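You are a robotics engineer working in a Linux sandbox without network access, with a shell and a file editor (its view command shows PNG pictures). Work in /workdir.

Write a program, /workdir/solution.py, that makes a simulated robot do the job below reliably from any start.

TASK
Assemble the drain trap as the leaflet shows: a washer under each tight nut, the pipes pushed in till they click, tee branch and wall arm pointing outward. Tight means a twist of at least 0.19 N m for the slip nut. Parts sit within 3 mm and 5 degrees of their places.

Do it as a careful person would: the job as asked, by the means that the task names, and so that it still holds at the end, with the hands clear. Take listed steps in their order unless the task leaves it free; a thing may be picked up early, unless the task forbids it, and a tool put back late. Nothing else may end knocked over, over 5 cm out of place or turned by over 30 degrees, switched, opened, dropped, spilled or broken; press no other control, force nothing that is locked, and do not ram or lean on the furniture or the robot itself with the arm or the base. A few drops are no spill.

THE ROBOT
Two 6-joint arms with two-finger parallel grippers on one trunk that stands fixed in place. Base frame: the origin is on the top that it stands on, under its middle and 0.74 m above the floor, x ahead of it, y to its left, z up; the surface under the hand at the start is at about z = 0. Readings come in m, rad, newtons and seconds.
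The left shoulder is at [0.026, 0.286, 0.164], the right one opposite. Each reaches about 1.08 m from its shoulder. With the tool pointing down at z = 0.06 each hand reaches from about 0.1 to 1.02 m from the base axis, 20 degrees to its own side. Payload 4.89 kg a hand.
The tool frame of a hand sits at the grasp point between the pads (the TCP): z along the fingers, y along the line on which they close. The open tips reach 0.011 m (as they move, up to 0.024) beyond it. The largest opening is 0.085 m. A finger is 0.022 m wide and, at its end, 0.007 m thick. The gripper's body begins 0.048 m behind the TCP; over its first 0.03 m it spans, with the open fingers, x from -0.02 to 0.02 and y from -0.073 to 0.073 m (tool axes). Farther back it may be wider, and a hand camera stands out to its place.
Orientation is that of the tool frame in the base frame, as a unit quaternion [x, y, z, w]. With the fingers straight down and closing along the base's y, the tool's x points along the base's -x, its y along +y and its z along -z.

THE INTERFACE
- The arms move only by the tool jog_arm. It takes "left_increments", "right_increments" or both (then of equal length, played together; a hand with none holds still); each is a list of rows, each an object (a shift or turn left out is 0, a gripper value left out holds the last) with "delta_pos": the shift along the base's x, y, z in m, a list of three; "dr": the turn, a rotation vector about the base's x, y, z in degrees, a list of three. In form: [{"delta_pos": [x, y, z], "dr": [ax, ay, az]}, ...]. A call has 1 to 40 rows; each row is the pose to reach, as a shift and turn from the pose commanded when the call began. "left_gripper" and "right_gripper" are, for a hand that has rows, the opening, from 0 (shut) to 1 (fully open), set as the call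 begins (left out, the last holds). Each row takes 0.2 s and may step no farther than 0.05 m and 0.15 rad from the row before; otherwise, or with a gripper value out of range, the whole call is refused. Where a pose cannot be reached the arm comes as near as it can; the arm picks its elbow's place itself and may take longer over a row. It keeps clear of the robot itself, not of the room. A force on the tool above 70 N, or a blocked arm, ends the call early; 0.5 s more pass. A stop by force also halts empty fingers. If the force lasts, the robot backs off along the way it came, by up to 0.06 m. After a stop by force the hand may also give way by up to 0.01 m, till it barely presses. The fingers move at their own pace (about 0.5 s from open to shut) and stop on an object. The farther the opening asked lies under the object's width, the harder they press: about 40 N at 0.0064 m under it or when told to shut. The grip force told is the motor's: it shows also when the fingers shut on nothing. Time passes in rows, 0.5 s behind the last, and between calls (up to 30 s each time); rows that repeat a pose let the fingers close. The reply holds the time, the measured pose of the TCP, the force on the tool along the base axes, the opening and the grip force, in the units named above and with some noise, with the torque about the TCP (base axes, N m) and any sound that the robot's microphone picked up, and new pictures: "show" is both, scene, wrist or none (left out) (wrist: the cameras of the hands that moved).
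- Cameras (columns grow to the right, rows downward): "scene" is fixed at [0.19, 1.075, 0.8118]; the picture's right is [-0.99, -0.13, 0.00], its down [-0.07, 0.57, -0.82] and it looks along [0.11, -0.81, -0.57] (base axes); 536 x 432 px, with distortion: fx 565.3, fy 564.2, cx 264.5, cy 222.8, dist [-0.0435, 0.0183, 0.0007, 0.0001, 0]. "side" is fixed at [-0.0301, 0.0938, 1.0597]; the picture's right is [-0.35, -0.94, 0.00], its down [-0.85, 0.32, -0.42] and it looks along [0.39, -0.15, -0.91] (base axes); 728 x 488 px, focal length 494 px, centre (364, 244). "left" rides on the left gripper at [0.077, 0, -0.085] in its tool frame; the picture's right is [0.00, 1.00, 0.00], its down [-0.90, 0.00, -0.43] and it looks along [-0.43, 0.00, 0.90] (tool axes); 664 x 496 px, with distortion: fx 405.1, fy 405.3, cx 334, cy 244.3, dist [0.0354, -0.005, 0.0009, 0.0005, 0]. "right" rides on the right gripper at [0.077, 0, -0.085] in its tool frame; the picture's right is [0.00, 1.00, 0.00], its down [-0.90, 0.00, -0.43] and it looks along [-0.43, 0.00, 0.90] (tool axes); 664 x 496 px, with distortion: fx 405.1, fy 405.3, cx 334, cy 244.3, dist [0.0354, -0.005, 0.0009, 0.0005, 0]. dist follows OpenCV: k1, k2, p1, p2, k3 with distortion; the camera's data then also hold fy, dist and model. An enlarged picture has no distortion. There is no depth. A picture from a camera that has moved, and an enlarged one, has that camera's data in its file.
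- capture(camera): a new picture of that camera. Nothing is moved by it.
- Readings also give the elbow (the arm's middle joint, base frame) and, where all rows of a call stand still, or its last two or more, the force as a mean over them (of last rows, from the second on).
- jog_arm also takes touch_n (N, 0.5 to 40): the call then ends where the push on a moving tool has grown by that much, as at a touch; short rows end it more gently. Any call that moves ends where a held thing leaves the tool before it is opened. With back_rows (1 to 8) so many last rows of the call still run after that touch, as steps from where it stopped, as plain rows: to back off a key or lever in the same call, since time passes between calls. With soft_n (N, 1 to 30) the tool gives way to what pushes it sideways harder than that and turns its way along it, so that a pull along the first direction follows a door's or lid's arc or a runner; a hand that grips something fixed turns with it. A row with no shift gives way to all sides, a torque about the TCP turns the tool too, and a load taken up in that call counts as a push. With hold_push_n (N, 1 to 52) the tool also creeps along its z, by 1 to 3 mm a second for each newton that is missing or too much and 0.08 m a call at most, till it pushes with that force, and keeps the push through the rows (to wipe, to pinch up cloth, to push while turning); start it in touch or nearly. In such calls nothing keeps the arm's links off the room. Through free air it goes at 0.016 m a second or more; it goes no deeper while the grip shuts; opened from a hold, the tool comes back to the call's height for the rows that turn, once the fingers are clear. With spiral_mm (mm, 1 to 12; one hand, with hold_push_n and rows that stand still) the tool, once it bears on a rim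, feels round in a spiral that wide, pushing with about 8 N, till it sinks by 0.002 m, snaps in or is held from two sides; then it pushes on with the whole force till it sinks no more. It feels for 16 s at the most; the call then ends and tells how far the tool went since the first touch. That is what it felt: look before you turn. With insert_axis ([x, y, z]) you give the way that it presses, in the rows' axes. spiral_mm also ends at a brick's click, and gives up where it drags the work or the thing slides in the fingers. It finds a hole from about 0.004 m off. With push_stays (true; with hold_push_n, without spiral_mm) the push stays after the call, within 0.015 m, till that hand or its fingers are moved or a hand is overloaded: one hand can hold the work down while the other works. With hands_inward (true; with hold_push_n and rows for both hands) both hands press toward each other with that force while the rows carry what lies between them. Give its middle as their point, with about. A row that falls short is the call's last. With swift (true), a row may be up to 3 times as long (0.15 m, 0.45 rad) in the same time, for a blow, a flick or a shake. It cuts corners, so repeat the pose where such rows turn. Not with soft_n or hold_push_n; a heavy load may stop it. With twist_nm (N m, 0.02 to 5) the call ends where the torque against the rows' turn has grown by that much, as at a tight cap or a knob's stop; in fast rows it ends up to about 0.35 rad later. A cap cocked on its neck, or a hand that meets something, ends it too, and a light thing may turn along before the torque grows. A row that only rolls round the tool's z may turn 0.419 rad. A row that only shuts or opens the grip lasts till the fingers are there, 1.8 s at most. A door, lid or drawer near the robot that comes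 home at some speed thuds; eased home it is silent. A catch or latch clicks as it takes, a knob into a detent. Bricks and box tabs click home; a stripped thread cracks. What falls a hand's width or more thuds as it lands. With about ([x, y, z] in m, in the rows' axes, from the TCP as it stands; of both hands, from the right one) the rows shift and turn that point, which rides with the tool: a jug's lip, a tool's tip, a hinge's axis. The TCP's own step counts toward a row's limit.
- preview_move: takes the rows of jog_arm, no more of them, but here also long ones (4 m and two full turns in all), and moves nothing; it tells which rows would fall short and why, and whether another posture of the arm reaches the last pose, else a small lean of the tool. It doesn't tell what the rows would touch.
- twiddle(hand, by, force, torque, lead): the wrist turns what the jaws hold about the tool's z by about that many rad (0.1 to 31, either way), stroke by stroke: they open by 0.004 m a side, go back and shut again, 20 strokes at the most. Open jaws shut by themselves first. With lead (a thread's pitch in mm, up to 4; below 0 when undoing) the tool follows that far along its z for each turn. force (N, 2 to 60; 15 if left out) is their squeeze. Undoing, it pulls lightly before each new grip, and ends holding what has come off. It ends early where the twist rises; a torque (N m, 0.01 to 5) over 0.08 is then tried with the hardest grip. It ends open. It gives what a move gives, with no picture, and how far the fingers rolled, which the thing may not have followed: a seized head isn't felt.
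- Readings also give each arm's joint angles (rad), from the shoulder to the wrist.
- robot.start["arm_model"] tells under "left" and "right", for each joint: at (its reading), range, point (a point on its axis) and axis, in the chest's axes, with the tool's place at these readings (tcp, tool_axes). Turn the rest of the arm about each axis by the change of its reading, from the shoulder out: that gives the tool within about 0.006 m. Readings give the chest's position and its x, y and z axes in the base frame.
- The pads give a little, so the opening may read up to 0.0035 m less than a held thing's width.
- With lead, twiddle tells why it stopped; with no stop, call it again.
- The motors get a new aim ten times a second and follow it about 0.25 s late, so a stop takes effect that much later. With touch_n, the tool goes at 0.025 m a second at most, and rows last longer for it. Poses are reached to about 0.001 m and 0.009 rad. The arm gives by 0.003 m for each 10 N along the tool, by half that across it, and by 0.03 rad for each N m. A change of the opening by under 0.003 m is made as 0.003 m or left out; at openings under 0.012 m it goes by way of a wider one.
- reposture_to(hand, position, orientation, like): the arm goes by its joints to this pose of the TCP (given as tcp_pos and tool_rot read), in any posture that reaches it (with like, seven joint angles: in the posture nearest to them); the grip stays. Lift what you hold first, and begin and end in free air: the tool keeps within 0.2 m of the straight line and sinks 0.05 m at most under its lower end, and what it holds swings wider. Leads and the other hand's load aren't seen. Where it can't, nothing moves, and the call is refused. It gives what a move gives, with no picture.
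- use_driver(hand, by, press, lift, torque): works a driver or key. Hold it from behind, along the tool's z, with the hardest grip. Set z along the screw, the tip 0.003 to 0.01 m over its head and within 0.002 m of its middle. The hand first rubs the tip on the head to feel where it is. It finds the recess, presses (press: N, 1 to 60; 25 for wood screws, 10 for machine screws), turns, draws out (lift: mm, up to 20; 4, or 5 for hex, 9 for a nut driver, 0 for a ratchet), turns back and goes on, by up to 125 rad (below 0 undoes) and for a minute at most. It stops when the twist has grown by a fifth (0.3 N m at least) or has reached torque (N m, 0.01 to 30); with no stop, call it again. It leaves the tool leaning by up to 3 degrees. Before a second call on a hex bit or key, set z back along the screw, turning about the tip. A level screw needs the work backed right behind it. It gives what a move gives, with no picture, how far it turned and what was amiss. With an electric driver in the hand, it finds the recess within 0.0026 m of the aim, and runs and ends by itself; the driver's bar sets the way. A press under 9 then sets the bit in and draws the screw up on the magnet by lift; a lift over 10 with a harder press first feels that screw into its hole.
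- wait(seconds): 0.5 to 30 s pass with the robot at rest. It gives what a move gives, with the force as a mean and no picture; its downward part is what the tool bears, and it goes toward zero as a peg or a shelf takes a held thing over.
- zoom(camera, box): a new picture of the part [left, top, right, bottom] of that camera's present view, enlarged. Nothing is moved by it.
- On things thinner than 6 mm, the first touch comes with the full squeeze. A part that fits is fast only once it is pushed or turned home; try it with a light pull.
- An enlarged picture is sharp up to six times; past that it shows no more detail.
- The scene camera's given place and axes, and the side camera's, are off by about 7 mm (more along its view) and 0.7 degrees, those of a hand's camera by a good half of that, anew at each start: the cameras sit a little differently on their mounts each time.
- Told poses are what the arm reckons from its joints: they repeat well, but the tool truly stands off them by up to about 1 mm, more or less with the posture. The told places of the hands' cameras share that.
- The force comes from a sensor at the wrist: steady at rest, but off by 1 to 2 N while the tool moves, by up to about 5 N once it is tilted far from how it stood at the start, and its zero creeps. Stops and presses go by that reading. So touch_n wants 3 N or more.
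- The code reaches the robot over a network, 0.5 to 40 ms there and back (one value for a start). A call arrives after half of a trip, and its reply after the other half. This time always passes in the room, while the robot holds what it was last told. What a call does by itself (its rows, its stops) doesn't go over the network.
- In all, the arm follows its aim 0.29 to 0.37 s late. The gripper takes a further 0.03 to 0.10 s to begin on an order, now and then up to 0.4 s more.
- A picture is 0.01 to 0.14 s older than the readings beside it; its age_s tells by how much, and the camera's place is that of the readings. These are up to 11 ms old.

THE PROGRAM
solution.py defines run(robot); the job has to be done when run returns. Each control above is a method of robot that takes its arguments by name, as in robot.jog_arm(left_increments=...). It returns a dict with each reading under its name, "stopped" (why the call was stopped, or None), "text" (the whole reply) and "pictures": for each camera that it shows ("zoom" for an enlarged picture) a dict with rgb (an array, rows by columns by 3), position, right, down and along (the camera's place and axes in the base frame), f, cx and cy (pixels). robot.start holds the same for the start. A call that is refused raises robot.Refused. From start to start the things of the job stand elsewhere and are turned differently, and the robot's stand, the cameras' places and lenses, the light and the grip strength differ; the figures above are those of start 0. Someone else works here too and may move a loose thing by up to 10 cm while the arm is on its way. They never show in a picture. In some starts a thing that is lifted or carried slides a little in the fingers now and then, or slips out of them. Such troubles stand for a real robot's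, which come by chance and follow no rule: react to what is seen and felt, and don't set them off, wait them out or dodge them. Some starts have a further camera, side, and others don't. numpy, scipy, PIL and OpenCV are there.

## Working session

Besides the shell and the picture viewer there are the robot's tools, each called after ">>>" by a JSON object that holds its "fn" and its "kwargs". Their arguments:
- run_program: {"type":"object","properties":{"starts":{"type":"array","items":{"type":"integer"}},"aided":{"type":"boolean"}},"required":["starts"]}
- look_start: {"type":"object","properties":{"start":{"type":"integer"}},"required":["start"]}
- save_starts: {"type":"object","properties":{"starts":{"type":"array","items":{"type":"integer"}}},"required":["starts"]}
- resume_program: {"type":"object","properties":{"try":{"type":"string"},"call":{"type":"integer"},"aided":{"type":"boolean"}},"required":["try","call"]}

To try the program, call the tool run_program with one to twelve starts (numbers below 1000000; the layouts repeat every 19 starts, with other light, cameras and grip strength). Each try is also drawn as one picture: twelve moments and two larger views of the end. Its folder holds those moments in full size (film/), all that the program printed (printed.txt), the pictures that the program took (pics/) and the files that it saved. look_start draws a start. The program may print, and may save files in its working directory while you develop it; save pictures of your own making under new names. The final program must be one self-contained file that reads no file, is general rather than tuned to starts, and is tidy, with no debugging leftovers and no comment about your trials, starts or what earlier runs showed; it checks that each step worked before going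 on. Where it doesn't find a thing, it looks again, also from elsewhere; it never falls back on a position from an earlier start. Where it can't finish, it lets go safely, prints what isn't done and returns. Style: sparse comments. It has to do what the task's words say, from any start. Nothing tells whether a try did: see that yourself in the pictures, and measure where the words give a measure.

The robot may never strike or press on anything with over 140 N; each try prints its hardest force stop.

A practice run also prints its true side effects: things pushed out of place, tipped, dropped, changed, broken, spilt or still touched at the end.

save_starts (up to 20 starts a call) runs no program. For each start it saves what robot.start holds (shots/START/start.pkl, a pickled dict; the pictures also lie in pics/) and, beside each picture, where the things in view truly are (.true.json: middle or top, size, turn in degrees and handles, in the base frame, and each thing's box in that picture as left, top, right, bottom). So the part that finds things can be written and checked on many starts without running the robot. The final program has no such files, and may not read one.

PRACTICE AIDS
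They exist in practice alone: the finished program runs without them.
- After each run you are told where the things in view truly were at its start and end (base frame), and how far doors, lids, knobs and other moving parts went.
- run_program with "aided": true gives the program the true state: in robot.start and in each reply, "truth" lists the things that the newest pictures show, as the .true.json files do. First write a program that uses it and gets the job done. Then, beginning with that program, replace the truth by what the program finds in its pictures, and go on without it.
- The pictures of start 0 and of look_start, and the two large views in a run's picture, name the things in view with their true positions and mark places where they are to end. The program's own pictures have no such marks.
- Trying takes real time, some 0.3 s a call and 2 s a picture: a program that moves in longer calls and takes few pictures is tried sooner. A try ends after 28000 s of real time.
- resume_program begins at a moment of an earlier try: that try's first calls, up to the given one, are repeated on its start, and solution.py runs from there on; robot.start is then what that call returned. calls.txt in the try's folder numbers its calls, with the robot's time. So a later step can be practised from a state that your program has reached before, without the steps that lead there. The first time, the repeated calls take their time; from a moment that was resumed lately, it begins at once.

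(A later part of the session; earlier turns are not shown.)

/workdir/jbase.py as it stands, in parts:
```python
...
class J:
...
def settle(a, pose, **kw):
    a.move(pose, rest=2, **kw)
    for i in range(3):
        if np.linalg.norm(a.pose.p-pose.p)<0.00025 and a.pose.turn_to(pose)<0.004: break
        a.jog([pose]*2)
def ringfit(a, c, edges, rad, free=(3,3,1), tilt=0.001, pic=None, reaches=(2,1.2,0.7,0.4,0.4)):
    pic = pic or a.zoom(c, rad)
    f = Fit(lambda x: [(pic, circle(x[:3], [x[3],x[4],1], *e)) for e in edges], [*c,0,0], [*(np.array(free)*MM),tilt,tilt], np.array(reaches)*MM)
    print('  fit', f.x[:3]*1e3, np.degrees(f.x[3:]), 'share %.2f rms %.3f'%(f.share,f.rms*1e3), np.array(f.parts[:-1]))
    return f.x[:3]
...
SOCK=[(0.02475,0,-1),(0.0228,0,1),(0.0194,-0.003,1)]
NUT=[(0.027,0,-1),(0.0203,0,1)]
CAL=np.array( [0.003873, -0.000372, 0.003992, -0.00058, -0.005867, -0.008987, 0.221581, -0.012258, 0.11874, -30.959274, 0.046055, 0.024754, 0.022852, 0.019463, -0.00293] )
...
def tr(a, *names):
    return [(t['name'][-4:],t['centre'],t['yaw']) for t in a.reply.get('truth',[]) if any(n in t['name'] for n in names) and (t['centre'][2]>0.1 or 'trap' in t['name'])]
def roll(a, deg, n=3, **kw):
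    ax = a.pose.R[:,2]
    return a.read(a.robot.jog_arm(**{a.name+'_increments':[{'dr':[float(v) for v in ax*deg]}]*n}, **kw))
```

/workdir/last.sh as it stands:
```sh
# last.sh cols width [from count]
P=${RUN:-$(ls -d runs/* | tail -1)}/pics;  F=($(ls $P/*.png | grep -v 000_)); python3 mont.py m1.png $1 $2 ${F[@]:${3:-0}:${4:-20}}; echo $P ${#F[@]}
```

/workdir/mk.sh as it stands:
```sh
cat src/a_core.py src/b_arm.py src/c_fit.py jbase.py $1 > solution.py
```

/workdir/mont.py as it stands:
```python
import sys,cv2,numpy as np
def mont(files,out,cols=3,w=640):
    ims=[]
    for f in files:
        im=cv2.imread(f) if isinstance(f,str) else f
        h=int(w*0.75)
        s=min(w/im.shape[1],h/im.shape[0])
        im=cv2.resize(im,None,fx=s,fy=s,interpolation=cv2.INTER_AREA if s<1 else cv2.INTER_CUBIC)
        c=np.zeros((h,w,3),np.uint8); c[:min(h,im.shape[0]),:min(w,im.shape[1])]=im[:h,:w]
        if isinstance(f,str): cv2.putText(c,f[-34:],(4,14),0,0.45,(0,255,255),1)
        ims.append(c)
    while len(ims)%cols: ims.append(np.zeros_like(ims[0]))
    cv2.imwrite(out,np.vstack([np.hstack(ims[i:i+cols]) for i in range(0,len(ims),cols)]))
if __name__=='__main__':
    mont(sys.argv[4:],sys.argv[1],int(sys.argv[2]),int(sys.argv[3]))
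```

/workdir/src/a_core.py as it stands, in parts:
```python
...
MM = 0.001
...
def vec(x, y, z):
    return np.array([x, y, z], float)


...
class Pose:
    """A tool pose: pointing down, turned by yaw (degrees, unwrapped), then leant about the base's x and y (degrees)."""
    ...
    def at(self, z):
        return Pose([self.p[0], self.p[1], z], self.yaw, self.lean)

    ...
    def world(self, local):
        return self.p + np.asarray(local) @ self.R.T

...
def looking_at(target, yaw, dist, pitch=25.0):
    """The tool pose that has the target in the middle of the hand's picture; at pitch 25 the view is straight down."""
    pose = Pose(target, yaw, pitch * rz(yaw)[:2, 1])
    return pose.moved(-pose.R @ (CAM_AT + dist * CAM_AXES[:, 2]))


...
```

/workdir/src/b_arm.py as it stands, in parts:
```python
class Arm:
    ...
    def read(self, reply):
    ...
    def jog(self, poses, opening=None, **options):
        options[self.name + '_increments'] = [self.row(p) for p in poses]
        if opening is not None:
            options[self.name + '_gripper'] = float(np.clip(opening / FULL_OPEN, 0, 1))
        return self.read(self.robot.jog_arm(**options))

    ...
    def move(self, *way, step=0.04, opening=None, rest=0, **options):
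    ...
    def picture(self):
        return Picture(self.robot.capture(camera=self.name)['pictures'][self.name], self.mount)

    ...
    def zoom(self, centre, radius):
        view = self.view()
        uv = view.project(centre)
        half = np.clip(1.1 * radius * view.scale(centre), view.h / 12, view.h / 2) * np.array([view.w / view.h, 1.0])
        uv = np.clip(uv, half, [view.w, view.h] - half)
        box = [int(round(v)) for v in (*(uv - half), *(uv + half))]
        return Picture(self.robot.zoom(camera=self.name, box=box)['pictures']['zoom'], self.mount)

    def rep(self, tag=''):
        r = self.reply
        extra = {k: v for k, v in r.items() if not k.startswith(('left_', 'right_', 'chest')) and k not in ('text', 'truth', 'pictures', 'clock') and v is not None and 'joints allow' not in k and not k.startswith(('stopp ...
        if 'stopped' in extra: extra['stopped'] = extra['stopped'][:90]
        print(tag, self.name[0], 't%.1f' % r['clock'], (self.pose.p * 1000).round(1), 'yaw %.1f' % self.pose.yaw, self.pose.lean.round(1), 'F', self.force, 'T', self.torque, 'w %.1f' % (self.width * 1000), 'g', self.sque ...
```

>>> {"fn": "resume_program", "kwargs": {"try": "013_start0", "call": 102, "aided": true}}

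```text
start 0: the program ran to its end; ended at 267 s after 43 calls; force stops 0; side effects: trap nut0 is still touched; picture: runs/014_start0/film.png
truly, at the start (base frame, m): clamped trap bend middle [0.221, -0.011, 0.059], turned -31.0 degrees; slip washer middle [0.251, 0.341, 0.009], turned -92.0 degrees; slip washer middle [0.248, 0.269, 0.009], turned -92.0 degrees; slip washer middle [0.245, 0.197, 0.009], turned -92.0 degrees; slip nut middle [0.228, -0.259, 0.014], turned -78.0 degrees; slip nut middle [0.245, -0.337, 0.014], turned -78.0 degrees; baffle tee middle [0.343, 0.299, 0.059], turned -92.0 degrees; wall arm middle [0.334, -0.306, 0.059], turned -78.0 degrees; slip nut middle [0.261, -0.414, 0.014], turned -78.0 degrees; tailpiece middle [0.338, 0.195, 0.047], turned -92.0 degrees; blue work t-shirt middle [0.527, 0.099, 0.04], its own corners (two of the hem, then the upper outer ends) [[0.41, 0.109, 0.002], [0.538, 0.117, 0.002], [0.426, -0.005, 0.002], [0.454, 0.169, 0.001]], the middle of its top edge [0.661, 0.075, 0.005], 13% lying open; drain trap leaflet middle [0.525, -0.3, 0.133], turned -90.0 degrees; slip washer tray middle [0.296, 0.267, 0.015], turned -92.0 degrees; folded work t-shirt middle [0.529, -0.671, 0.037], turned -89.0 degrees; folded work t-shirt middle [0.546, -0.666, 0.017], turned -91.0 degrees; shirt board middle [0.535, -0.667, 0.004], turned -90.0 degrees
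truly, at the end (base frame, m): clamped trap bend middle [0.219, -0.012, 0.061], turned -31.0 degrees; slip washer middle [0.251, 0.341, 0.009], turned -92.0 degrees; slip washer middle [0.248, 0.269, 0.009], turned -92.0 degrees; slip washer middle [0.179, 0.011, 0.122], turned -63.0 degrees; slip nut middle [0.179, 0.011, 0.119], turned -143.0 degrees; slip nut middle [0.245, -0.337, 0.014], turned -78.0 degrees; baffle tee middle [0.343, 0.299, 0.059], turned -92.0 degrees; wall arm middle [0.334, -0.306, 0.059], turned -78.0 degrees; slip nut middle [0.261, -0.414, 0.014], turned -78.0 degrees; tailpiece middle [0.338, 0.195, 0.047], turned -92.0 degrees; slip washer tray middle [0.296, 0.267, 0.015], turned -92.0 degrees; grinding chamber leaflet middle [0.629, -0.115, 0.813], turned -90.0 degrees; blue work t-shirt middle [0.527, 0.099, 0.04], its own corners (two of the hem, then the upper outer ends) [[0.41, 0.109, 0.002], [0.538, 0.117, 0.002], [0.426, -0.005, 0.002], [0.454, 0.169, 0.001]], the middle of its top edge [0.661, 0.075, 0.005], 13% lying open; slip nut tray middle [0.288, -0.328, 0.038], turned -78.0 degrees
 [] None
23 yaw -184.4 [-0.8  0.2  0.4] [-0.08 -0.02  0.14] 0.056 [('bend', [0.22, -0.011, 0.059], -31.0), (' nut', [0.181, 0.013, 0.117], -143.0)] [] None
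24 yaw -188.1 [-1.8 -0.7  0. ] [-0.16 -0.09  0.81] 0.055 [('bend', [0.22, -0.011, 0.059], -31.0), (' nut', [0.181, 0.013, 0.117], -143.0)] [] None
25 yaw -193.0 [-2.  -0.2  0. ] [-0.06 -0.01  1.07] 0.0563 [('bend', [0.22, -0.011, 0.059], -31.0), (' nut', [0.181, 0.013, 0.117], -143.0)] [] None
26 yaw -198.4 [-0.9 -0.3 -0.1] [-0.07 -0.05  0.78] 0.057 [('bend', [0.22, -0.011, 0.059], -31.0), (' nut', [0.181, 0.013, 0.117], -143.0)] [] None
27 yaw -203.3 [-1.9  0.8  0.4] [-0.12  0.03  0.67] 0.0573 [('bend', [0.22, -0.011, 0.059], -31.0), (' nut', [0.181, 0.013, 0.117], -143.0)] [] None
28 yaw -209.0 [-4.  -0.9  0.4] [ 0.   -0.02  0.44] 0.057 [('bend', [0.22, -0.011, 0.059], -31.0), (' nut', [0.181, 0.013, 0.117], -143.0)] [] None
29 yaw -214.6 [-3.4 -1.2  0.5] [0.   0.06 0.18] 0.056 [('bend', [0.22, -0.011, 0.059], -31.0), (' nut', [0.181, 0.013, 0.117], -143.0)] [] None
30 yaw -218.2 [ 0.  -1.5 -0.3] [-0.04 -0.06  0.85] 0.055 [('bend', [0.22, -0.011, 0.059], -31.0), (' nut', [0.181, 0.013, 0.117], -143.0)] [] None
31 yaw -222.6 [-1.1  0.6  0. ] [-0.1  -0.01  1.17] 0.056 [('bend', [0.22, -0.011, 0.059], -31.0), (' nut', [0.181, 0.013, 0.117], -143.0)] [] None
32 yaw -228.2 [-1.3 -0.7 -0.1] [-0.14 -0.01  0.93] 0.057 [('bend', [0.22, -0.011, 0.059], -31.0), (' nut', [0.181, 0.013, 0.117], -143.0)] [] None
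33 yaw -230.2 [2.4 4.6 0.2] [-0.03  0.05  0.85] 0.057 [('bend', [0.22, -0.011, 0.059], -31.0), (' nut', [0.181, 0.013, 0.117], -143.0)] [] None
34 yaw -230.5 [6.7 8.4 0.1] [-0.14  0.26  0.72] 0.057 [('bend', [0.22, -0.011, 0.059], -31.0), (' nut', [0.181, 0.013, 0.117], -143.0)] [] None
35 yaw -230.9 [ 8.5  9.3 -0.1] [-0.06  0.04  0.7 ] 0.0573 [('bend', [0.22, -0.011, 0.059], -31.0), (' nut', [0.181, 0.013, 0.118], -143.0)] [] None
36 yaw -231.2 [ 9.1 11.   0.7] [0.06 0.   0.7 ] 0.0573 [('bend', [0.22, -0.011, 0.06], -31.0), (' nut', [0.181, 0.012, 0.118], -143.0)] [] None
37 yaw -231.4 [ 8.9 11.8  0.6] [-0.07  0.    0.71] 0.0573 [('bend', [0.22, -0.011, 0.06], -31.0), (' nut', [0.18, 0.012, 0.118], -143.0)] [] None
38 yaw -232.0 [10.9 10.7  1.2] [ 0.03 -0.12  0.64] 0.0573 [('bend', [0.22, -0.012, 0.061], -31.0), (' nut', [0.18, 0.011, 0.119], -143.0)] [] None
39 yaw -232.3 [12.1 12.5  2.4] [ 0.12 -0.22  0.64] 0.0573 [('bend', [0.219, -0.012, 0.061], -31.0), (' nut', [0.179, 0.011, 0.119], -143.0)] [] None
```

```bash
cd /workdir && cut -c1-200 runs/014_start0/printed.txt
```

```text
grip l t217.5 [180.5  12.7 136.5] yaw -100.6 [ 1.4 -0.5] F [0.1 0.4 0.9] T [-0.1   0.01  0.  ] w 57.0 g 39.6 {}
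0 yaw -102.0 [ 0.2 -0.3  0.5] [-0.01  0.04  0.35] 0.057 [('bend', [0.22, -0.011, 0.059], -31.0), (' nut', [0.181, 0.013, 0.117], -137.0)] [] None
1 yaw -104.0 [-0.1 -0.3  0.5] [0.   0.01 0.34] 0.057 [('bend', [0.22, -0.011, 0.059], -31.0), (' nut', [0.181, 0.013, 0.117], -139.0)] [] None
2 yaw -106.0 [ 0.1 -0.2 -0.2] [-0.03  0.04  0.35] 0.057 [('bend', [0.22, -0.011, 0.059], -31.0), (' nut', [0.181, 0.013, 0.117], -141.0)] [] None
3 yaw -107.4 [-0.7 -0.8  0.1] [ 0.02 -0.04  0.75] 0.057 [('bend', [0.22, -0.011, 0.059], -31.0), (' nut', [0.181, 0.013, 0.117], -143.0)] [] None
4 yaw -109.0 [-0.1  0.  -0.3] [0.03 0.05 0.89] 0.057 [('bend', [0.22, -0.011, 0.059], -31.0), (' nut', [0.181, 0.013, 0.117], -143.0)] [] None
5 yaw -111.2 [-0.1  0.5  0.4] [-0.02  0.    0.75] 0.057 [('bend', [0.22, -0.011, 0.059], -31.0), (' nut', [0.181, 0.013, 0.117], -143.0)] [] None
6 yaw -113.6 [-0.8 -0.1  0.4] [-0.02 -0.07  0.69] 0.057 [('bend', [0.22, -0.011, 0.059], -31.0), (' nut', [0.181, 0.013, 0.117], -143.0)] [] None
7 yaw -115.6 [-0.3  0.1 -0.2] [-0.01 -0.04  0.58] 0.057 [('bend', [0.22, -0.011, 0.059], -31.0), (' nut', [0.181, 0.013, 0.117], -143.0)] [] None
8 yaw -117.7 [-0.3  0.   0.2] [-0.01 -0.04  0.53] 0.057 [('bend', [0.22, -0.011, 0.059], -31.0), (' nut', [0.181, 0.013, 0.117], -143.0)] [] None
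9 yaw -120.0 [0.2 0.2 0.4] [-0.03  0.    0.45] 0.0563 [('bend', [0.22, -0.011, 0.059], -31.0), (' nut', [0.181, 0.013, 0.117], -143.0)] [] None
10 yaw -121.9 [ 0.  -0.1  0.1] [ 0.01 -0.04  0.34] 0.056 [('bend', [0.22, -0.011, 0.059], -31.0), (' nut', [0.181, 0.013, 0.117], -143.0)] [] None
11 yaw -124.5 [-0.2  0.2  0.5] [-0.03 -0.12  0.16] 0.0557 [('bend', [0.22, -0.011, 0.059], -31.0), (' nut', [0.181, 0.013, 0.117], -143.0)] [] None
12 yaw -128.2 [0.2 0.7 0.1] [-0.03 -0.03  0.86] 0.055 [('bend', [0.22, -0.011, 0.059], -31.0), (' nut', [0.181, 0.013, 0.117], -143.0)] [] None
13 yaw -132.6 [-1.3 -0.5  0.4] [-0.06 -0.08  1.23] 0.056 [('bend', [0.22, -0.011, 0.059], -31.0), (' nut', [0.181, 0.013, 0.117], -143.0)] [] None
14 yaw -138.2 [-1.5 -1.   0.4] [ 0.   -0.08  0.88] 0.057 [('bend', [0.22, -0.011, 0.059], -31.0), (' nut', [0.181, 0.013, 0.117], -143.0)] [] None
15 yaw -143.3 [-1.  -0.5  0.1] [-0.03 -0.09  0.68] 0.057 [('bend', [0.22, -0.011, 0.059], -31.0), (' nut', [0.181, 0.013, 0.117], -143.0)] [] None
16 yaw -148.7 [-1.8 -0.9  0.5] [-0.05 -0.14  0.45] 0.057 [('bend', [0.22, -0.011, 0.059], -31.0), (' nut', [0.181, 0.013, 0.117], -143.0)] [] None
17 yaw -154.2 [-0.6 -0.2  0.1] [-0.08 -0.01  0.16] 0.0557 [('bend', [0.22, -0.011, 0.059], -31.0), (' nut', [0.181, 0.013, 0.117], -143.0)] [] None
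18 yaw -158.1 [1.2 1.2 0.1] [-0.12 -0.07  0.83] 0.055 [('bend', [0.22, -0.011, 0.059], -31.0), (' nut', [0.181, 0.013, 0.117], -143.0)] [] None
19 yaw -162.8 [-2.5 -1.4 -0.2] [-0.17 -0.08  1.15] 0.056 [('bend', [0.22, -0.011, 0.059], -31.0), (' nut', [0.181, 0.013, 0.117], -143.0)] [] None
20 yaw -168.1 [-0.9 -1.   0.2] [-0.04 -0.03  0.87] 0.057 [('bend', [0.22, -0.011, 0.059], -31.0), (' nut', [0.181, 0.013, 0.117], -143.0)] [] None
21 yaw -173.7 [-1.2 -0.2  0.3] [-0.04 -0.03  0.67] 0.0573 [('bend', [0.22, -0.011, 0.059], -31.0), (' nut', [0.181, 0.013, 0.117], -143.0)] [] None
22 yaw -179.0 [-1.6  0.3  0.5] [-0.08 -0.01  0.46] 0.057 [('bend', [0.22, -0.011, 0.059], -31.0), (' nut', [0.181, 0.013, 0.117], -143.0)] [] None
23 yaw -184.4 [-0.8  0.2  0.4] [-0.08 -0.02  0.14] 0.056 [('bend', [0.22, -0.011, 0.059], -31.0), (' nut', [0.181, 0.013, 0.117], -143.0)] [] None
24 yaw -188.1 [-1.8 -0.7  0. ] [-0.16 -0.09  0.81] 0.055 [('bend', [0.22, -0.011, 0.059], -31.0), (' nut', [0.181, 0.013, 0.117], -143.0)] [] None
25 yaw -193.0 [-2.  -0.2  0. ] [-0.06 -0.01  1.07] 0.0563 [('bend', [0.22, -0.011, 0.059], -31.0), (' nut', [0.181, 0.013, 0.117], -143.0)] [] None
26 yaw -198.4 [-0.9 -0.3 -0.1] [-0.07 -0.05  0.78] 0.057 [('bend', [0.22, -0.011, 0.059], -31.0), (' nut', [0.181, 0.013, 0.117], -143.0)] [] None
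27 yaw -203.3 [-1.9  0.8  0.4] [-0.12  0.03  0.67] 0.0573 [('bend', [0.22, -0.011, 0.059], -31.0), (' nut', [0.181, 0.013, 0.117], -143.0)] [] None
28 yaw -209.0 [-4.  -0.9  0.4] [ 0.   -0.02  0.44] 0.057 [('bend', [0.22, -0.011, 0.059], -31.0), (' nut', [0.181, 0.013, 0.117], -143.0)] [] None
29 yaw -214.6 [-3.4 -1.2  0.5] [0.   0.06 0.18] 0.056 [('bend', [0.22, -0.011, 0.059], -31.0), (' nut', [0.181, 0.013, 0.117], -143.0)] [] None
30 yaw -218.2 [ 0.  -1.5 -0.3] [-0.04 -0.06  0.85] 0.055 [('bend', [0.22, -0.011, 0.059], -31.0), (' nut', [0.181, 0.013, 0.117], -143.0)] [] None
31 yaw -222.6 [-1.1  0.6  0. ] [-0.1  -0.01  1.17] 0.056 [('bend', [0.22, -0.011, 0.059], -31.0), (' nut', [0.181, 0.013, 0.117], -143.0)] [] None
32 yaw -228.2 [-1.3 -0.7 -0.1] [-0.14 -0.01  0.93] 0.057 [('bend', [0.22, -0.011, 0.059], -31.0), (' nut', [0.181, 0.013, 0.117], -143.0)] [] None
33 yaw -230.2 [2.4 4.6 0.2] [-0.03  0.05  0.85] 0.057 [('bend', [0.22, -0.011, 0.059], -31.0), (' nut', [0.181, 0.013, 0.117], -143.0)] [] None
34 yaw -230.5 [6.7 8.4 0.1] [-0.14  0.26  0.72] 0.057 [('bend', [0.22, -0.011, 0.059], -31.0), (' nut', [0.181, 0.013, 0.117], -143.0)] [] None
35 yaw -230.9 [ 8.5  9.3 -0.1] [-0.06  0.04  0.7 ] 0.0573 [('bend', [0.22, -0.011, 0.059], -31.0), (' nut', [0.181, 0.013, 0.118], -143.0)] [] None
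36 yaw -231.2 [ 9.1 11.   0.7] [0.06 0.   0.7 ] 0.0573 [('bend', [0.22, -0.011, 0.06], -31.0), (' nut', [0.181, 0.012, 0.118], -143.0)] [] None
37 yaw -231.4 [ 8.9 11.8  0.6] [-0.07  0.    0.71] 0.0573 [('bend', [0.22, -0.011, 0.06], -31.0), (' nut', [0.18, 0.012, 0.118], -143.0)] [] None
38 yaw -232.0 [10.9 10.7  1.2] [ 0.03 -0.12  0.64] 0.0573 [('bend', [0.22, -0.012, 0.061], -31.0), (' nut', [0.18, 0.011, 0.119], -143.0)] [] None
39 yaw -232.3 [12.1 12.5  2.4] [ 0.12 -0.22  0.64] 0.0573 [('bend', [0.219, -0.012, 0.061], -31.0), (' nut', [0.179, 0.011, 0.119], -143.0)] [] None
```

```bash
cd /workdir && RUN=runs/003_start0 bash last.sh 5 400 0 25
```

```text
runs/003_start0/pics 32
```

View /workdir/m1.png

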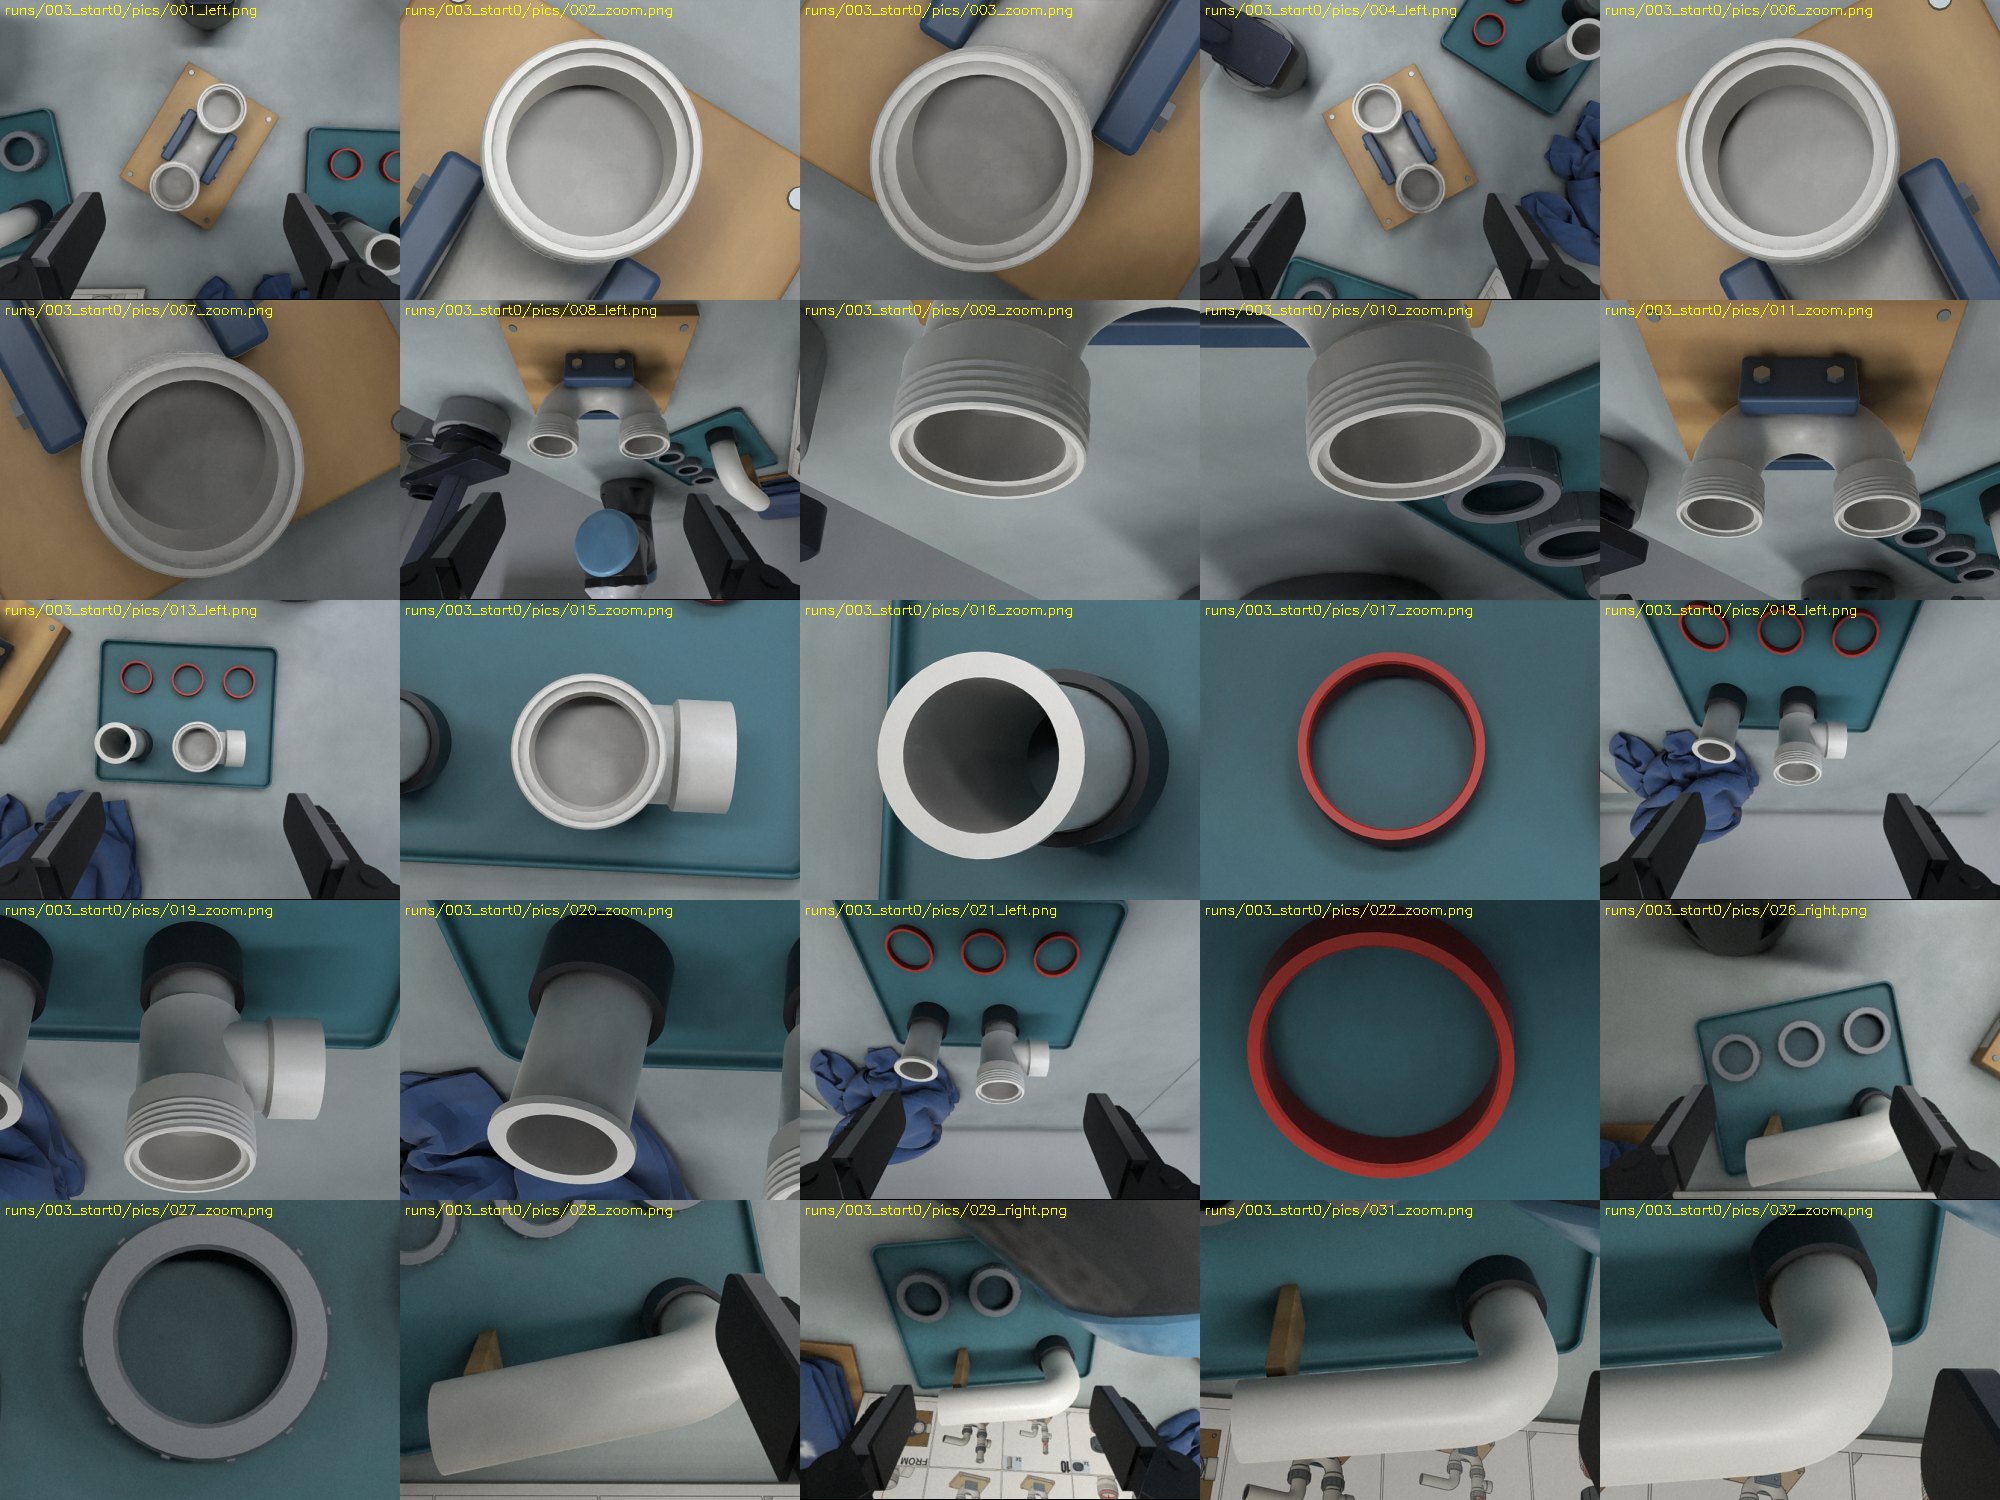

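```bash
cd /workdir && cat > e13.py <<'E'
def run(robot):
    j = J(robot); a = j.L; a.mount = CAL[:6]
    A = vec(0.181,0.0125,0.127)
    a.move(a.pose.at(0.2), opening=0.085)
    settle(a, looking_at(A,-60,0.2,20)); A = ringfit(a, A, NUT, 0.04, free=(3,3,0.01))
    T = vec(0.3425,0.2855,0.114)
    a.move(a.pose.at(0.28), Pose([0.34,0.28,0.28],0))
    settle(a, looking_at(T,0,0.2,20)); T = ringfit(a, T, SOCK, 0.06, free=(3,3,0.3))
    for yaw in (-92, 88):
        a.move(Pose([*T[:2],0.2],yaw), opening=0.07)
        settle(a, Pose([*T[:2],0.105],yaw)); a.rep('grasp')
        a.jog([a.pose]*4, 0.04); a.rep('closed')
        a.zoom(a.pose.world([0,0,0.04]),0.07)
        if yaw<0:
            a.move(a.pose.at(0.125), step=0.005, rest=2); a.zoom(a.pose.world([0,0,0.04]),0.07)
            a.move(a.pose.at(0.104), step=0.002, touch_n=3);a.rep('back'); a.jog([a.pose]*3,0.07); a.move(a.pose.at(0.2))
    a.move(a.pose.at(0.15), step=0.01); a.move(a.pose.at(0.27)); a.rep('lifted')
    a.zoom(a.pose.world([0,0,0.04]),0.07)
    a.move(Pose([*A[:2],0.27],-211))
    settle(a, Pose([*A[:2],0.127+0.101+0.01],-211)); a.rep('hover')
    a.picture(); a.zoom(a.pose.world([0,0,0.04]),0.07); a.zoom(a.pose.world([0,0,0.1]),0.035)
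    print(tr(a,'tee','nut','trap'))
E
bash mk.sh e13.py
```

```text
(no output)
```

>>> {"fn": "resume_program", "kwargs": {"try": "013_start0", "call": 102, "aided": true}}

```text
start 0: the program ran to its end; ended at 281 s after 45 calls; force stops 0; side effects: trap tee is still touched; picture: runs/015_start0/film.png
truly, at the start (base frame, m): clamped trap bend middle [0.221, -0.011, 0.059], turned -31.0 degrees; slip washer middle [0.251, 0.341, 0.009], turned -92.0 degrees; slip washer middle [0.248, 0.269, 0.009], turned -92.0 degrees; slip washer middle [0.245, 0.197, 0.009], turned -92.0 degrees; slip nut middle [0.228, -0.259, 0.014], turned -78.0 degrees; slip nut middle [0.245, -0.337, 0.014], turned -78.0 degrees; baffle tee middle [0.343, 0.299, 0.059], turned -92.0 degrees; wall arm middle [0.334, -0.306, 0.059], turned -78.0 degrees; slip nut middle [0.261, -0.414, 0.014], turned -78.0 degrees; tailpiece middle [0.338, 0.195, 0.047], turned -92.0 degrees; blue work t-shirt middle [0.527, 0.099, 0.04], its own corners (two of the hem, then the upper outer ends) [[0.41, 0.109, 0.002], [0.538, 0.117, 0.002], [0.426, -0.005, 0.002], [0.454, 0.169, 0.001]], the middle of its top edge [0.661, 0.075, 0.005], 13% lying open; drain trap leaflet middle [0.525, -0.3, 0.133], turned -90.0 degrees; slip washer tray middle [0.296, 0.267, 0.015], turned -92.0 degrees; folded work t-shirt middle [0.529, -0.671, 0.037], turned -89.0 degrees; folded work t-shirt middle [0.546, -0.666, 0.017], turned -91.0 degrees; shirt board middle [0.535, -0.667, 0.004], turned -90.0 degrees
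truly, at the end (base frame, m): clamped trap bend middle [0.22, -0.011, 0.059], turned -31.0 degrees; slip washer middle [0.251, 0.341, 0.009], turned -92.0 degrees; slip washer middle [0.248, 0.269, 0.009], turned -92.0 degrees; slip washer middle [0.181, 0.014, 0.12], turned -63.0 degrees; slip nut middle [0.181, 0.013, 0.117], turned -136.0 degrees; slip nut middle [0.245, -0.337, 0.014], turned -78.0 degrees; baffle tee middle [0.17, 0.02, 0.191], turned -31.0 degrees; wall arm middle [0.334, -0.306, 0.059], turned -78.0 degrees; slip nut middle [0.261, -0.414, 0.014], turned -78.0 degrees; tailpiece middle [0.338, 0.195, 0.047], turned -92.0 degrees; slip washer tray middle [0.296, 0.267, 0.015], turned -92.0 degrees; grinding chamber leaflet middle [0.629, -0.115, 0.813], turned -90.0 degrees; blue work t-shirt middle [0.527, 0.099, 0.04], its own corners (two of the hem, then the upper outer ends) [[0.41, 0.109, 0.002], [0.538, 0.117, 0.002], [0.426, -0.005, 0.002], [0.454, 0.169, 0.001]], the middle of its top edge [0.661, 0.075, 0.005], 13% lying open; slip nut tray middle [0.288, -0.328, 0.038], turned -78.0 degrees
  fit [180.57  12.78 127.  ] [0. 0.] share 0.37 rms 0.106 [0.31]
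  fit [343.19 283.88 114.03] [-0.  0.] share 0.52 rms 0.109 [0.32 0.56]
grasp l t240.7 [343.3 284.2 105.3] yaw -91.8 [ 0.3 -0. ] F [0.  0.5 0.2] T [-0.1  -0.01 -0.01] w 70.4 g 0.0 {}
closed l t242.3 [343.2 284.3 105.6] yaw -91.6 [-0.2 -0.1] F [-0.3  0.4  1.1] T [-0.08 -0.02 -0.02] w 49.9 g 33.7 {}
back l t247.3 [343.1 284.3 105.8] yaw -91.6 [-0.2 -0.1] F [-0.4  0.   0.6] T [-0.02 -0.05  0.01] w 49.9 g 34.0 {'stopped': 'stopped in row 11 (left hand): the force on the tool changed by as much as was asked; the '}
grasp l t261.1 [343.7 284.6 105.2] yaw 88.1 [-0.1 -0.1] F [-0.4  0.2  0.5] T [-0.05 -0.07 -0.01] w 70.1 g 0.0 {}
closed l t262.8 [343.7 284.6 105.4] yaw 87.7 [ 0.3 -0.2] F [-0.5  0.   2.8] T [ 0.04 -0.03  0.  ] w 49.9 g 35.9 {}
lifted l t266.0 [343.2 284.2 269.9] yaw 87.7 [ 0.2 -0. ] F [ 0.3 -0.3 -0.7] T [ 0.01  0.04 -0.03] w 49.9 g 35.9 {}
hover l t280.7 [180.7  13.  237.6] yaw -210.7 [ 0.2 -0.3] F [ 0.2 -0.1 -0.6] T [ 0.    0.03 -0.01] w 49.9 g 35.8 {}
[('bend', [0.22, -0.011, 0.059], -31.0), (' nut', [0.181, 0.013, 0.117], -136.0), (' tee', [0.17, 0.02, 0.191], -31.0)]
```

```bash
cd /workdir && bash last.sh 3 600 2 9; tail -5 runs/015_start0/calls.txt
```

```text
runs/015_start0/pics 11
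143 279.6 s jog_arm
144 280.7 s jog_arm
145 280.7 s capture
146 280.8 s zoom
147 280.8 s zoom
```

View /workdir/m1.png

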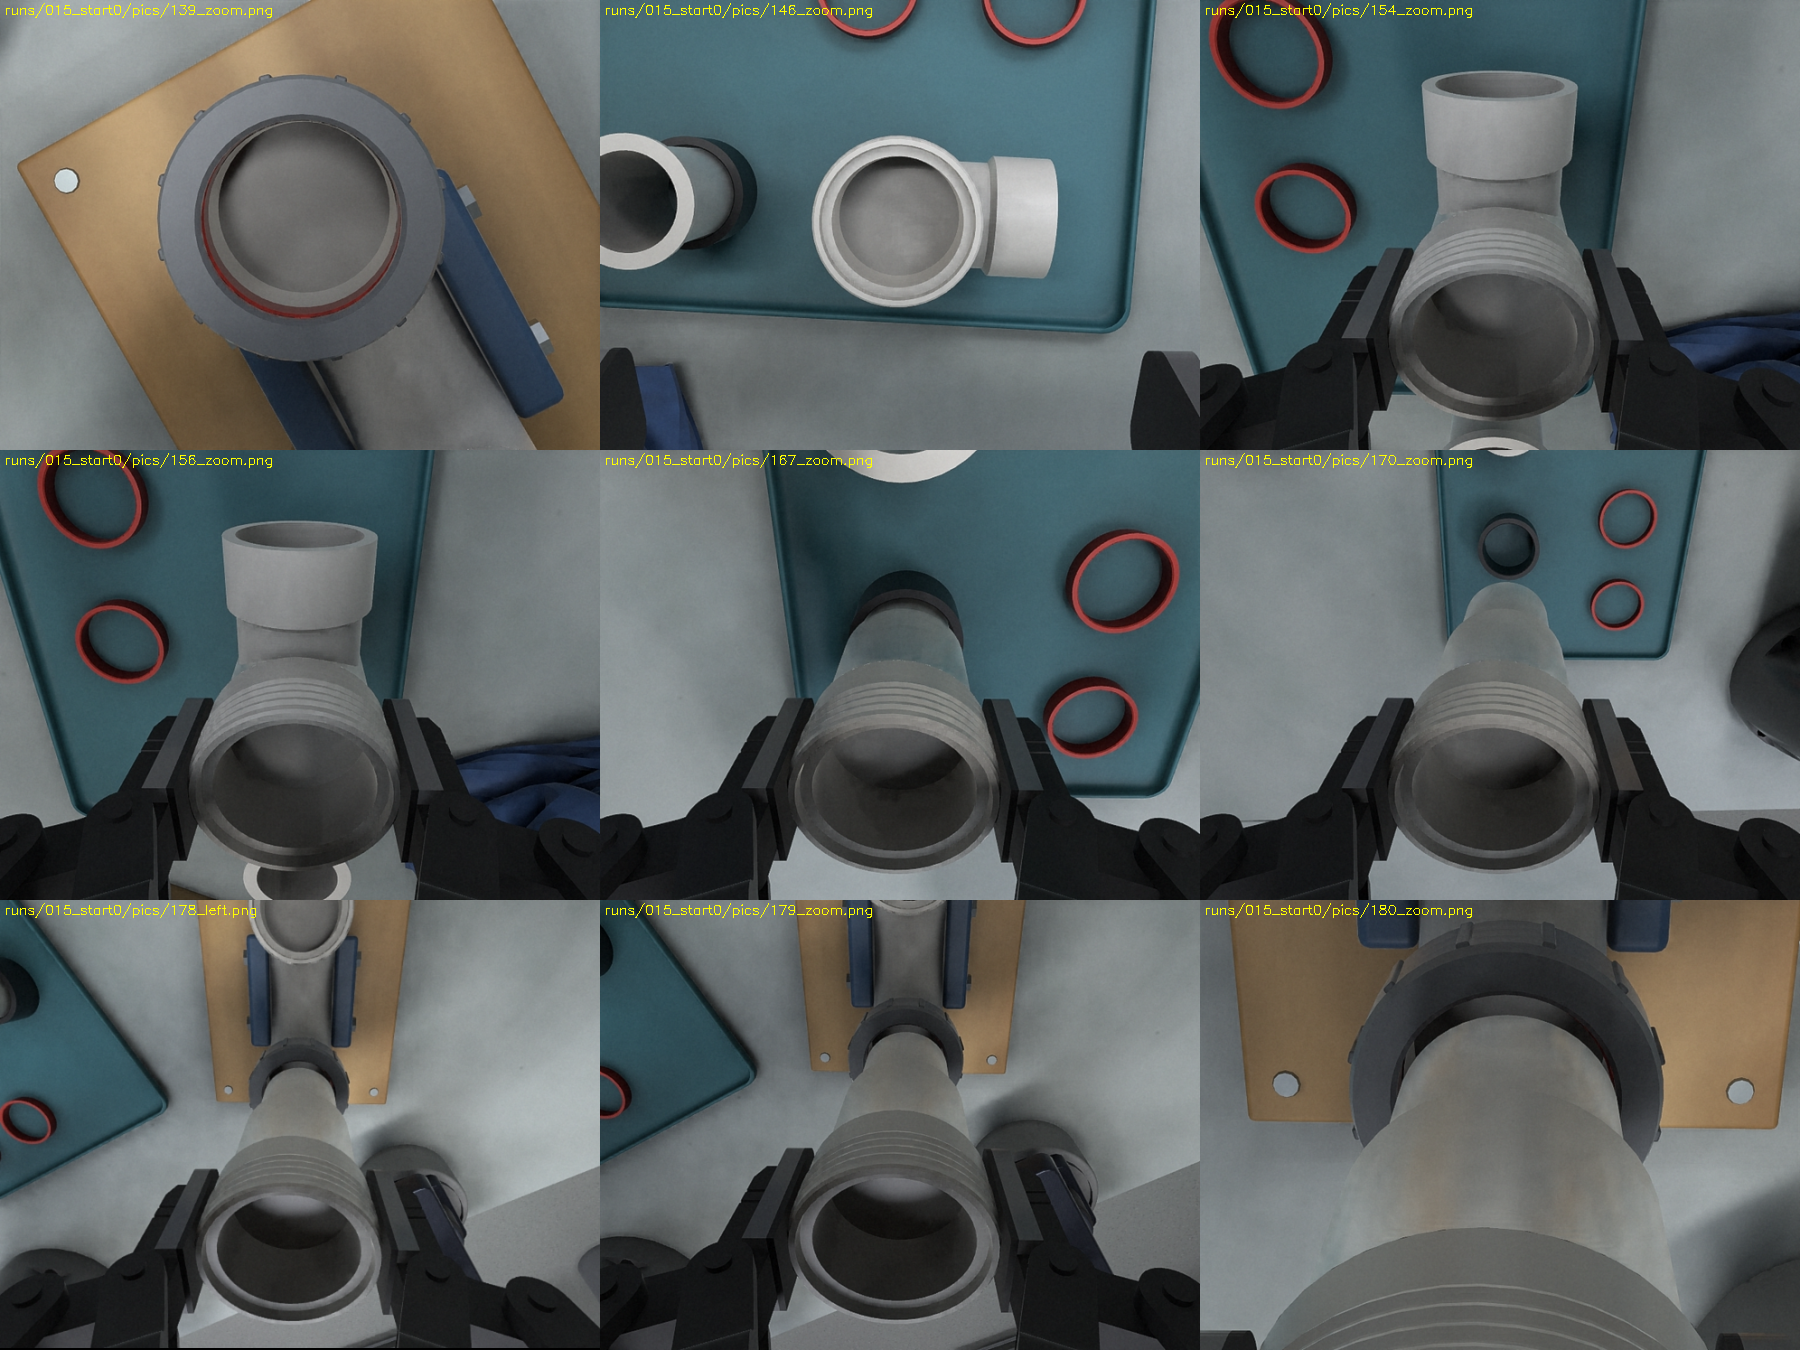

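```bash
cd /workdir && cat >> jbase.py <<'E'

def raw(a, d, n=2, **kw):
    return a.read(a.robot.jog_arm(**{a.name+'_increments':[{'delta_pos':[v*MM for v in d]}]*n}, **kw))
E
cat > e14.py <<'E'
def run(robot):
    j = J(robot); a = j.L; a.mount = CAL[:6]
    raw(a,[0,0,-7])
    for i in range(60):
        raw(a,[0,0,-1],3); a.rep(str(i))
        if a.force[2]>45: break
    print(tr(a,'tee','nut','trap'))
    a.zoom(a.pose.world([0,0,0.07]),0.06)
    for i in range(12):
        raw(a,[0,0,1.5],3); a.rep(str(i))
        if a.force[2]<-4: break
    print(tr(a,'tee','nut','trap'))
    for i in range(5):
        roll(a,-3); a.rep(str(i)); print(tr(a,'tee'))
E
bash mk.sh e14.py
```

```text
(no output)
```

>>> {"fn": "resume_program", "kwargs": {"try": "015_start0", "call": 144, "aided": true}}

```text
start 0: the program ran to its end; ended at 375 s after 76 calls; force stops 0; side effects: trap tee is still touched; picture: runs/016_start0/film.png
truly, at the start (base frame, m): clamped trap bend middle [0.221, -0.011, 0.059], turned -31.0 degrees; slip washer middle [0.251, 0.341, 0.009], turned -92.0 degrees; slip washer middle [0.248, 0.269, 0.009], turned -92.0 degrees; slip washer middle [0.245, 0.197, 0.009], turned -92.0 degrees; slip nut middle [0.228, -0.259, 0.014], turned -78.0 degrees; slip nut middle [0.245, -0.337, 0.014], turned -78.0 degrees; baffle tee middle [0.343, 0.299, 0.059], turned -92.0 degrees; wall arm middle [0.334, -0.306, 0.059], turned -78.0 degrees; slip nut middle [0.261, -0.414, 0.014], turned -78.0 degrees; tailpiece middle [0.338, 0.195, 0.047], turned -92.0 degrees; blue work t-shirt middle [0.527, 0.099, 0.04], its own corners (two of the hem, then the upper outer ends) [[0.41, 0.109, 0.002], [0.538, 0.117, 0.002], [0.426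, -0.005, 0.002], [0.454, 0.169, 0.001]], the middle of its top edge [0.661, 0.075, 0.005], 13% lying open; drain trap leaflet middle [0.525, -0.3, 0.133], turned -90.0 degrees; slip washer tray middle [0.296, 0.267, 0.015], turned -92.0 degrees; folded work t-shirt middle [0.529, -0.671, 0.037], turned -89.0 degrees; folded work t-shirt middle [0.546, -0.666, 0.017], turned -91.0 degrees; shirt board middle [0.535, -0.667, 0.004], turned -90.0 degrees
truly, at the end (base frame, m): clamped trap bend middle [0.22, -0.011, 0.059], turned -31.0 degrees; slip washer middle [0.251, 0.341, 0.009], turned -92.0 degrees; slip washer middle [0.248, 0.269, 0.009], turned -92.0 degrees; slip washer middle [0.181, 0.013, 0.12], turned -63.0 degrees; slip nut middle [0.181, 0.013, 0.117], turned -136.0 degrees; slip nut middle [0.245, -0.337, 0.014], turned -78.0 degrees; baffle tee middle [0.17, 0.021, 0.149], turned -36.0 degrees; wall arm middle [0.334, -0.306, 0.059], turned -78.0 degrees; slip nut middle [0.261, -0.414, 0.014], turned -78.0 degrees; tailpiece middle [0.338, 0.195, 0.047], turned -92.0 degrees; slip washer tray middle [0.296, 0.267, 0.015], turned -92.0 degrees; grinding chamber leaflet middle [0.629, -0.115, 0.813], turned -90.0 degrees; blue work t-shirt middle [0.527, 0.099, 0.04], its own corners (two of the hem, then the upper outer ends) [[0.41, 0.109, 0.002], [0.538, 0.117, 0.002], [0.426, -0.005, 0.002], [0.454, 0.169, 0.001]], the middle of its top edge [0.661, 0.075, 0.005], 13% lying open; slip nut tray middle [0.288, -0.328, 0.038], turned -78.0 degrees
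T [0.   0.03 0.17] w 49.3 g 33.8 {}
54 l t352.7 [181.9  12.  184.5] yaw -210.5 [-0.4 -0.6] F [-0.2 -0.4 21.6] T [-0.09  0.07  0.16] w 49.3 g 33.1 {}
55 l t354.0 [182.1  12.1 183.3] yaw -210.5 [-0.3 -0.5] F [-0.2 -1.2 21. ] T [-0.05  0.05  0.15] w 49.3 g 33.3 {}
56 l t355.3 [182.   11.9 182.5] yaw -210.5 [-0.3 -0.5] F [-0.3  1.8 20.8] T [-0.02  0.03  0.17] w 49.3 g 33.1 {}
57 l t356.6 [182.   12.  181.1] yaw -210.5 [-0.3 -0.5] F [ 0.   1.6 20. ] T [-0.01  0.04  0.17] w 49.3 g 33.4 {}
58 l t357.8 [182.   12.1 180. ] yaw -210.5 [-0.3 -0.5] F [ 0.1 -1.5 19.6] T [-0.05  0.04  0.17] w 49.3 g 33.1 {}
59 l t359.1 [181.9  12.2 178.5] yaw -210.5 [-0.1 -0.4] F [-0.1  1.8 19.1] T [-0.09  0.01  0.16] w 49.3 g 32.9 {}
[('bend', [0.22, -0.011, 0.059], -31.0), (' nut', [0.181, 0.013, 0.117], -136.0), (' tee', [0.17, 0.021, 0.149], -36.0)]
0 l t360.4 [181.9  12.2 178.5] yaw -210.5 [-0.3 -0.5] F [ 0.8 -2.5 14.5] T [-0.1   0.    0.17] w 49.3 g 32.7 {}
1 l t361.7 [181.9  12.2 178.5] yaw -210.5 [-0.1 -0.4] F [ 0.9  0.4 12.5] T [-0.15  0.01  0.19] w 49.3 g 32.6 {}
2 l t363.0 [181.9  12.2 178.5] yaw -210.5 [-0.1 -0.4] F [ 1.4 -0.7  7.3] T [-0.19 -0.04  0.19] w 49.3 g 32.4 {}
3 l t364.3 [181.9  12.2 178.5] yaw -210.5 [-0.1 -0.4] F [ 2.  -1.3  5. ] T [-0.2  -0.03  0.19] w 49.3 g 33.2 {}
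4 l t365.6 [181.9  12.2 178.5] yaw -210.5 [-0.1 -0.4] F [ 2.7 -2.5 -0.4] T [-0.23 -0.05  0.19] w 49.3 g 32.6 {}
5 l t366.9 [181.9  12.2 178.5] yaw -210.5 [-0.1 -0.4] F [ 3.1 -3.1 -2.9] T [-0.25 -0.05  0.2 ] w 49.3 g 32.4 {}
6 l t368.1 [181.8  12.3 178.5] yaw -210.5 [-0.1 -0.4] F [ 4.  -4.6 -8.3] T [-0.24 -0.03  0.21] w 49.3 g 32.0 {}
[('bend', [0.22, -0.011, 0.059], -31.0), (' nut', [0.181, 0.013, 0.117], -136.0), (' tee', [0.17, 0.021, 0.149], -36.0)]
0 l t370.1 [181.   12.7 178.8] yaw -207.8 [ 0.1 -0.4] F [ 3.8 -5.  -8.1] T [-0.03  0.03 -0.13] w 48.6 g 38.7 {}
[(' tee', [0.17, 0.021, 0.149], -36.0)]
1 l t371.4 [180.2  13.3 178.8] yaw -205.0 [ 0.2 -0.2] F [-1.7 -1.  -8.9] T [-0.01  0.04 -0.07] w 48.3 g 37.6 {}
[(' tee', [0.17, 0.021, 0.149], -36.0)]
2 l t372.7 [180.3  13.2 179.2] yaw -202.7 [ 0.2 -0.2] F [ 0.1  0.1 -9.1] T [-0.07  0.01 -0.57] w 48.0 g 36.2 {}
[(' tee', [0.17, 0.021, 0.149], -36.0)]
3 l t374.0 [180.5  13.1 179.3] yaw -200.6 [ 0.1 -0.6] F [ 1.   0.5 -6.7] T [-0.08 -0.15 -1.15] w 48.0 g 36.2 {}
[(' tee', [0.17, 0.021, 0.149], -36.0)]
4 l t375.3 [181.3  12.9 179.3] yaw -197.9 [ 0.1 -0.9] F [ 4.4 -3.8 -7.7] T [ 0.12 -0.31 -1.28] w 48.3 g 37.7 {}
[(' tee', [0.17, 0.021, 0.149], -36.0)]
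```

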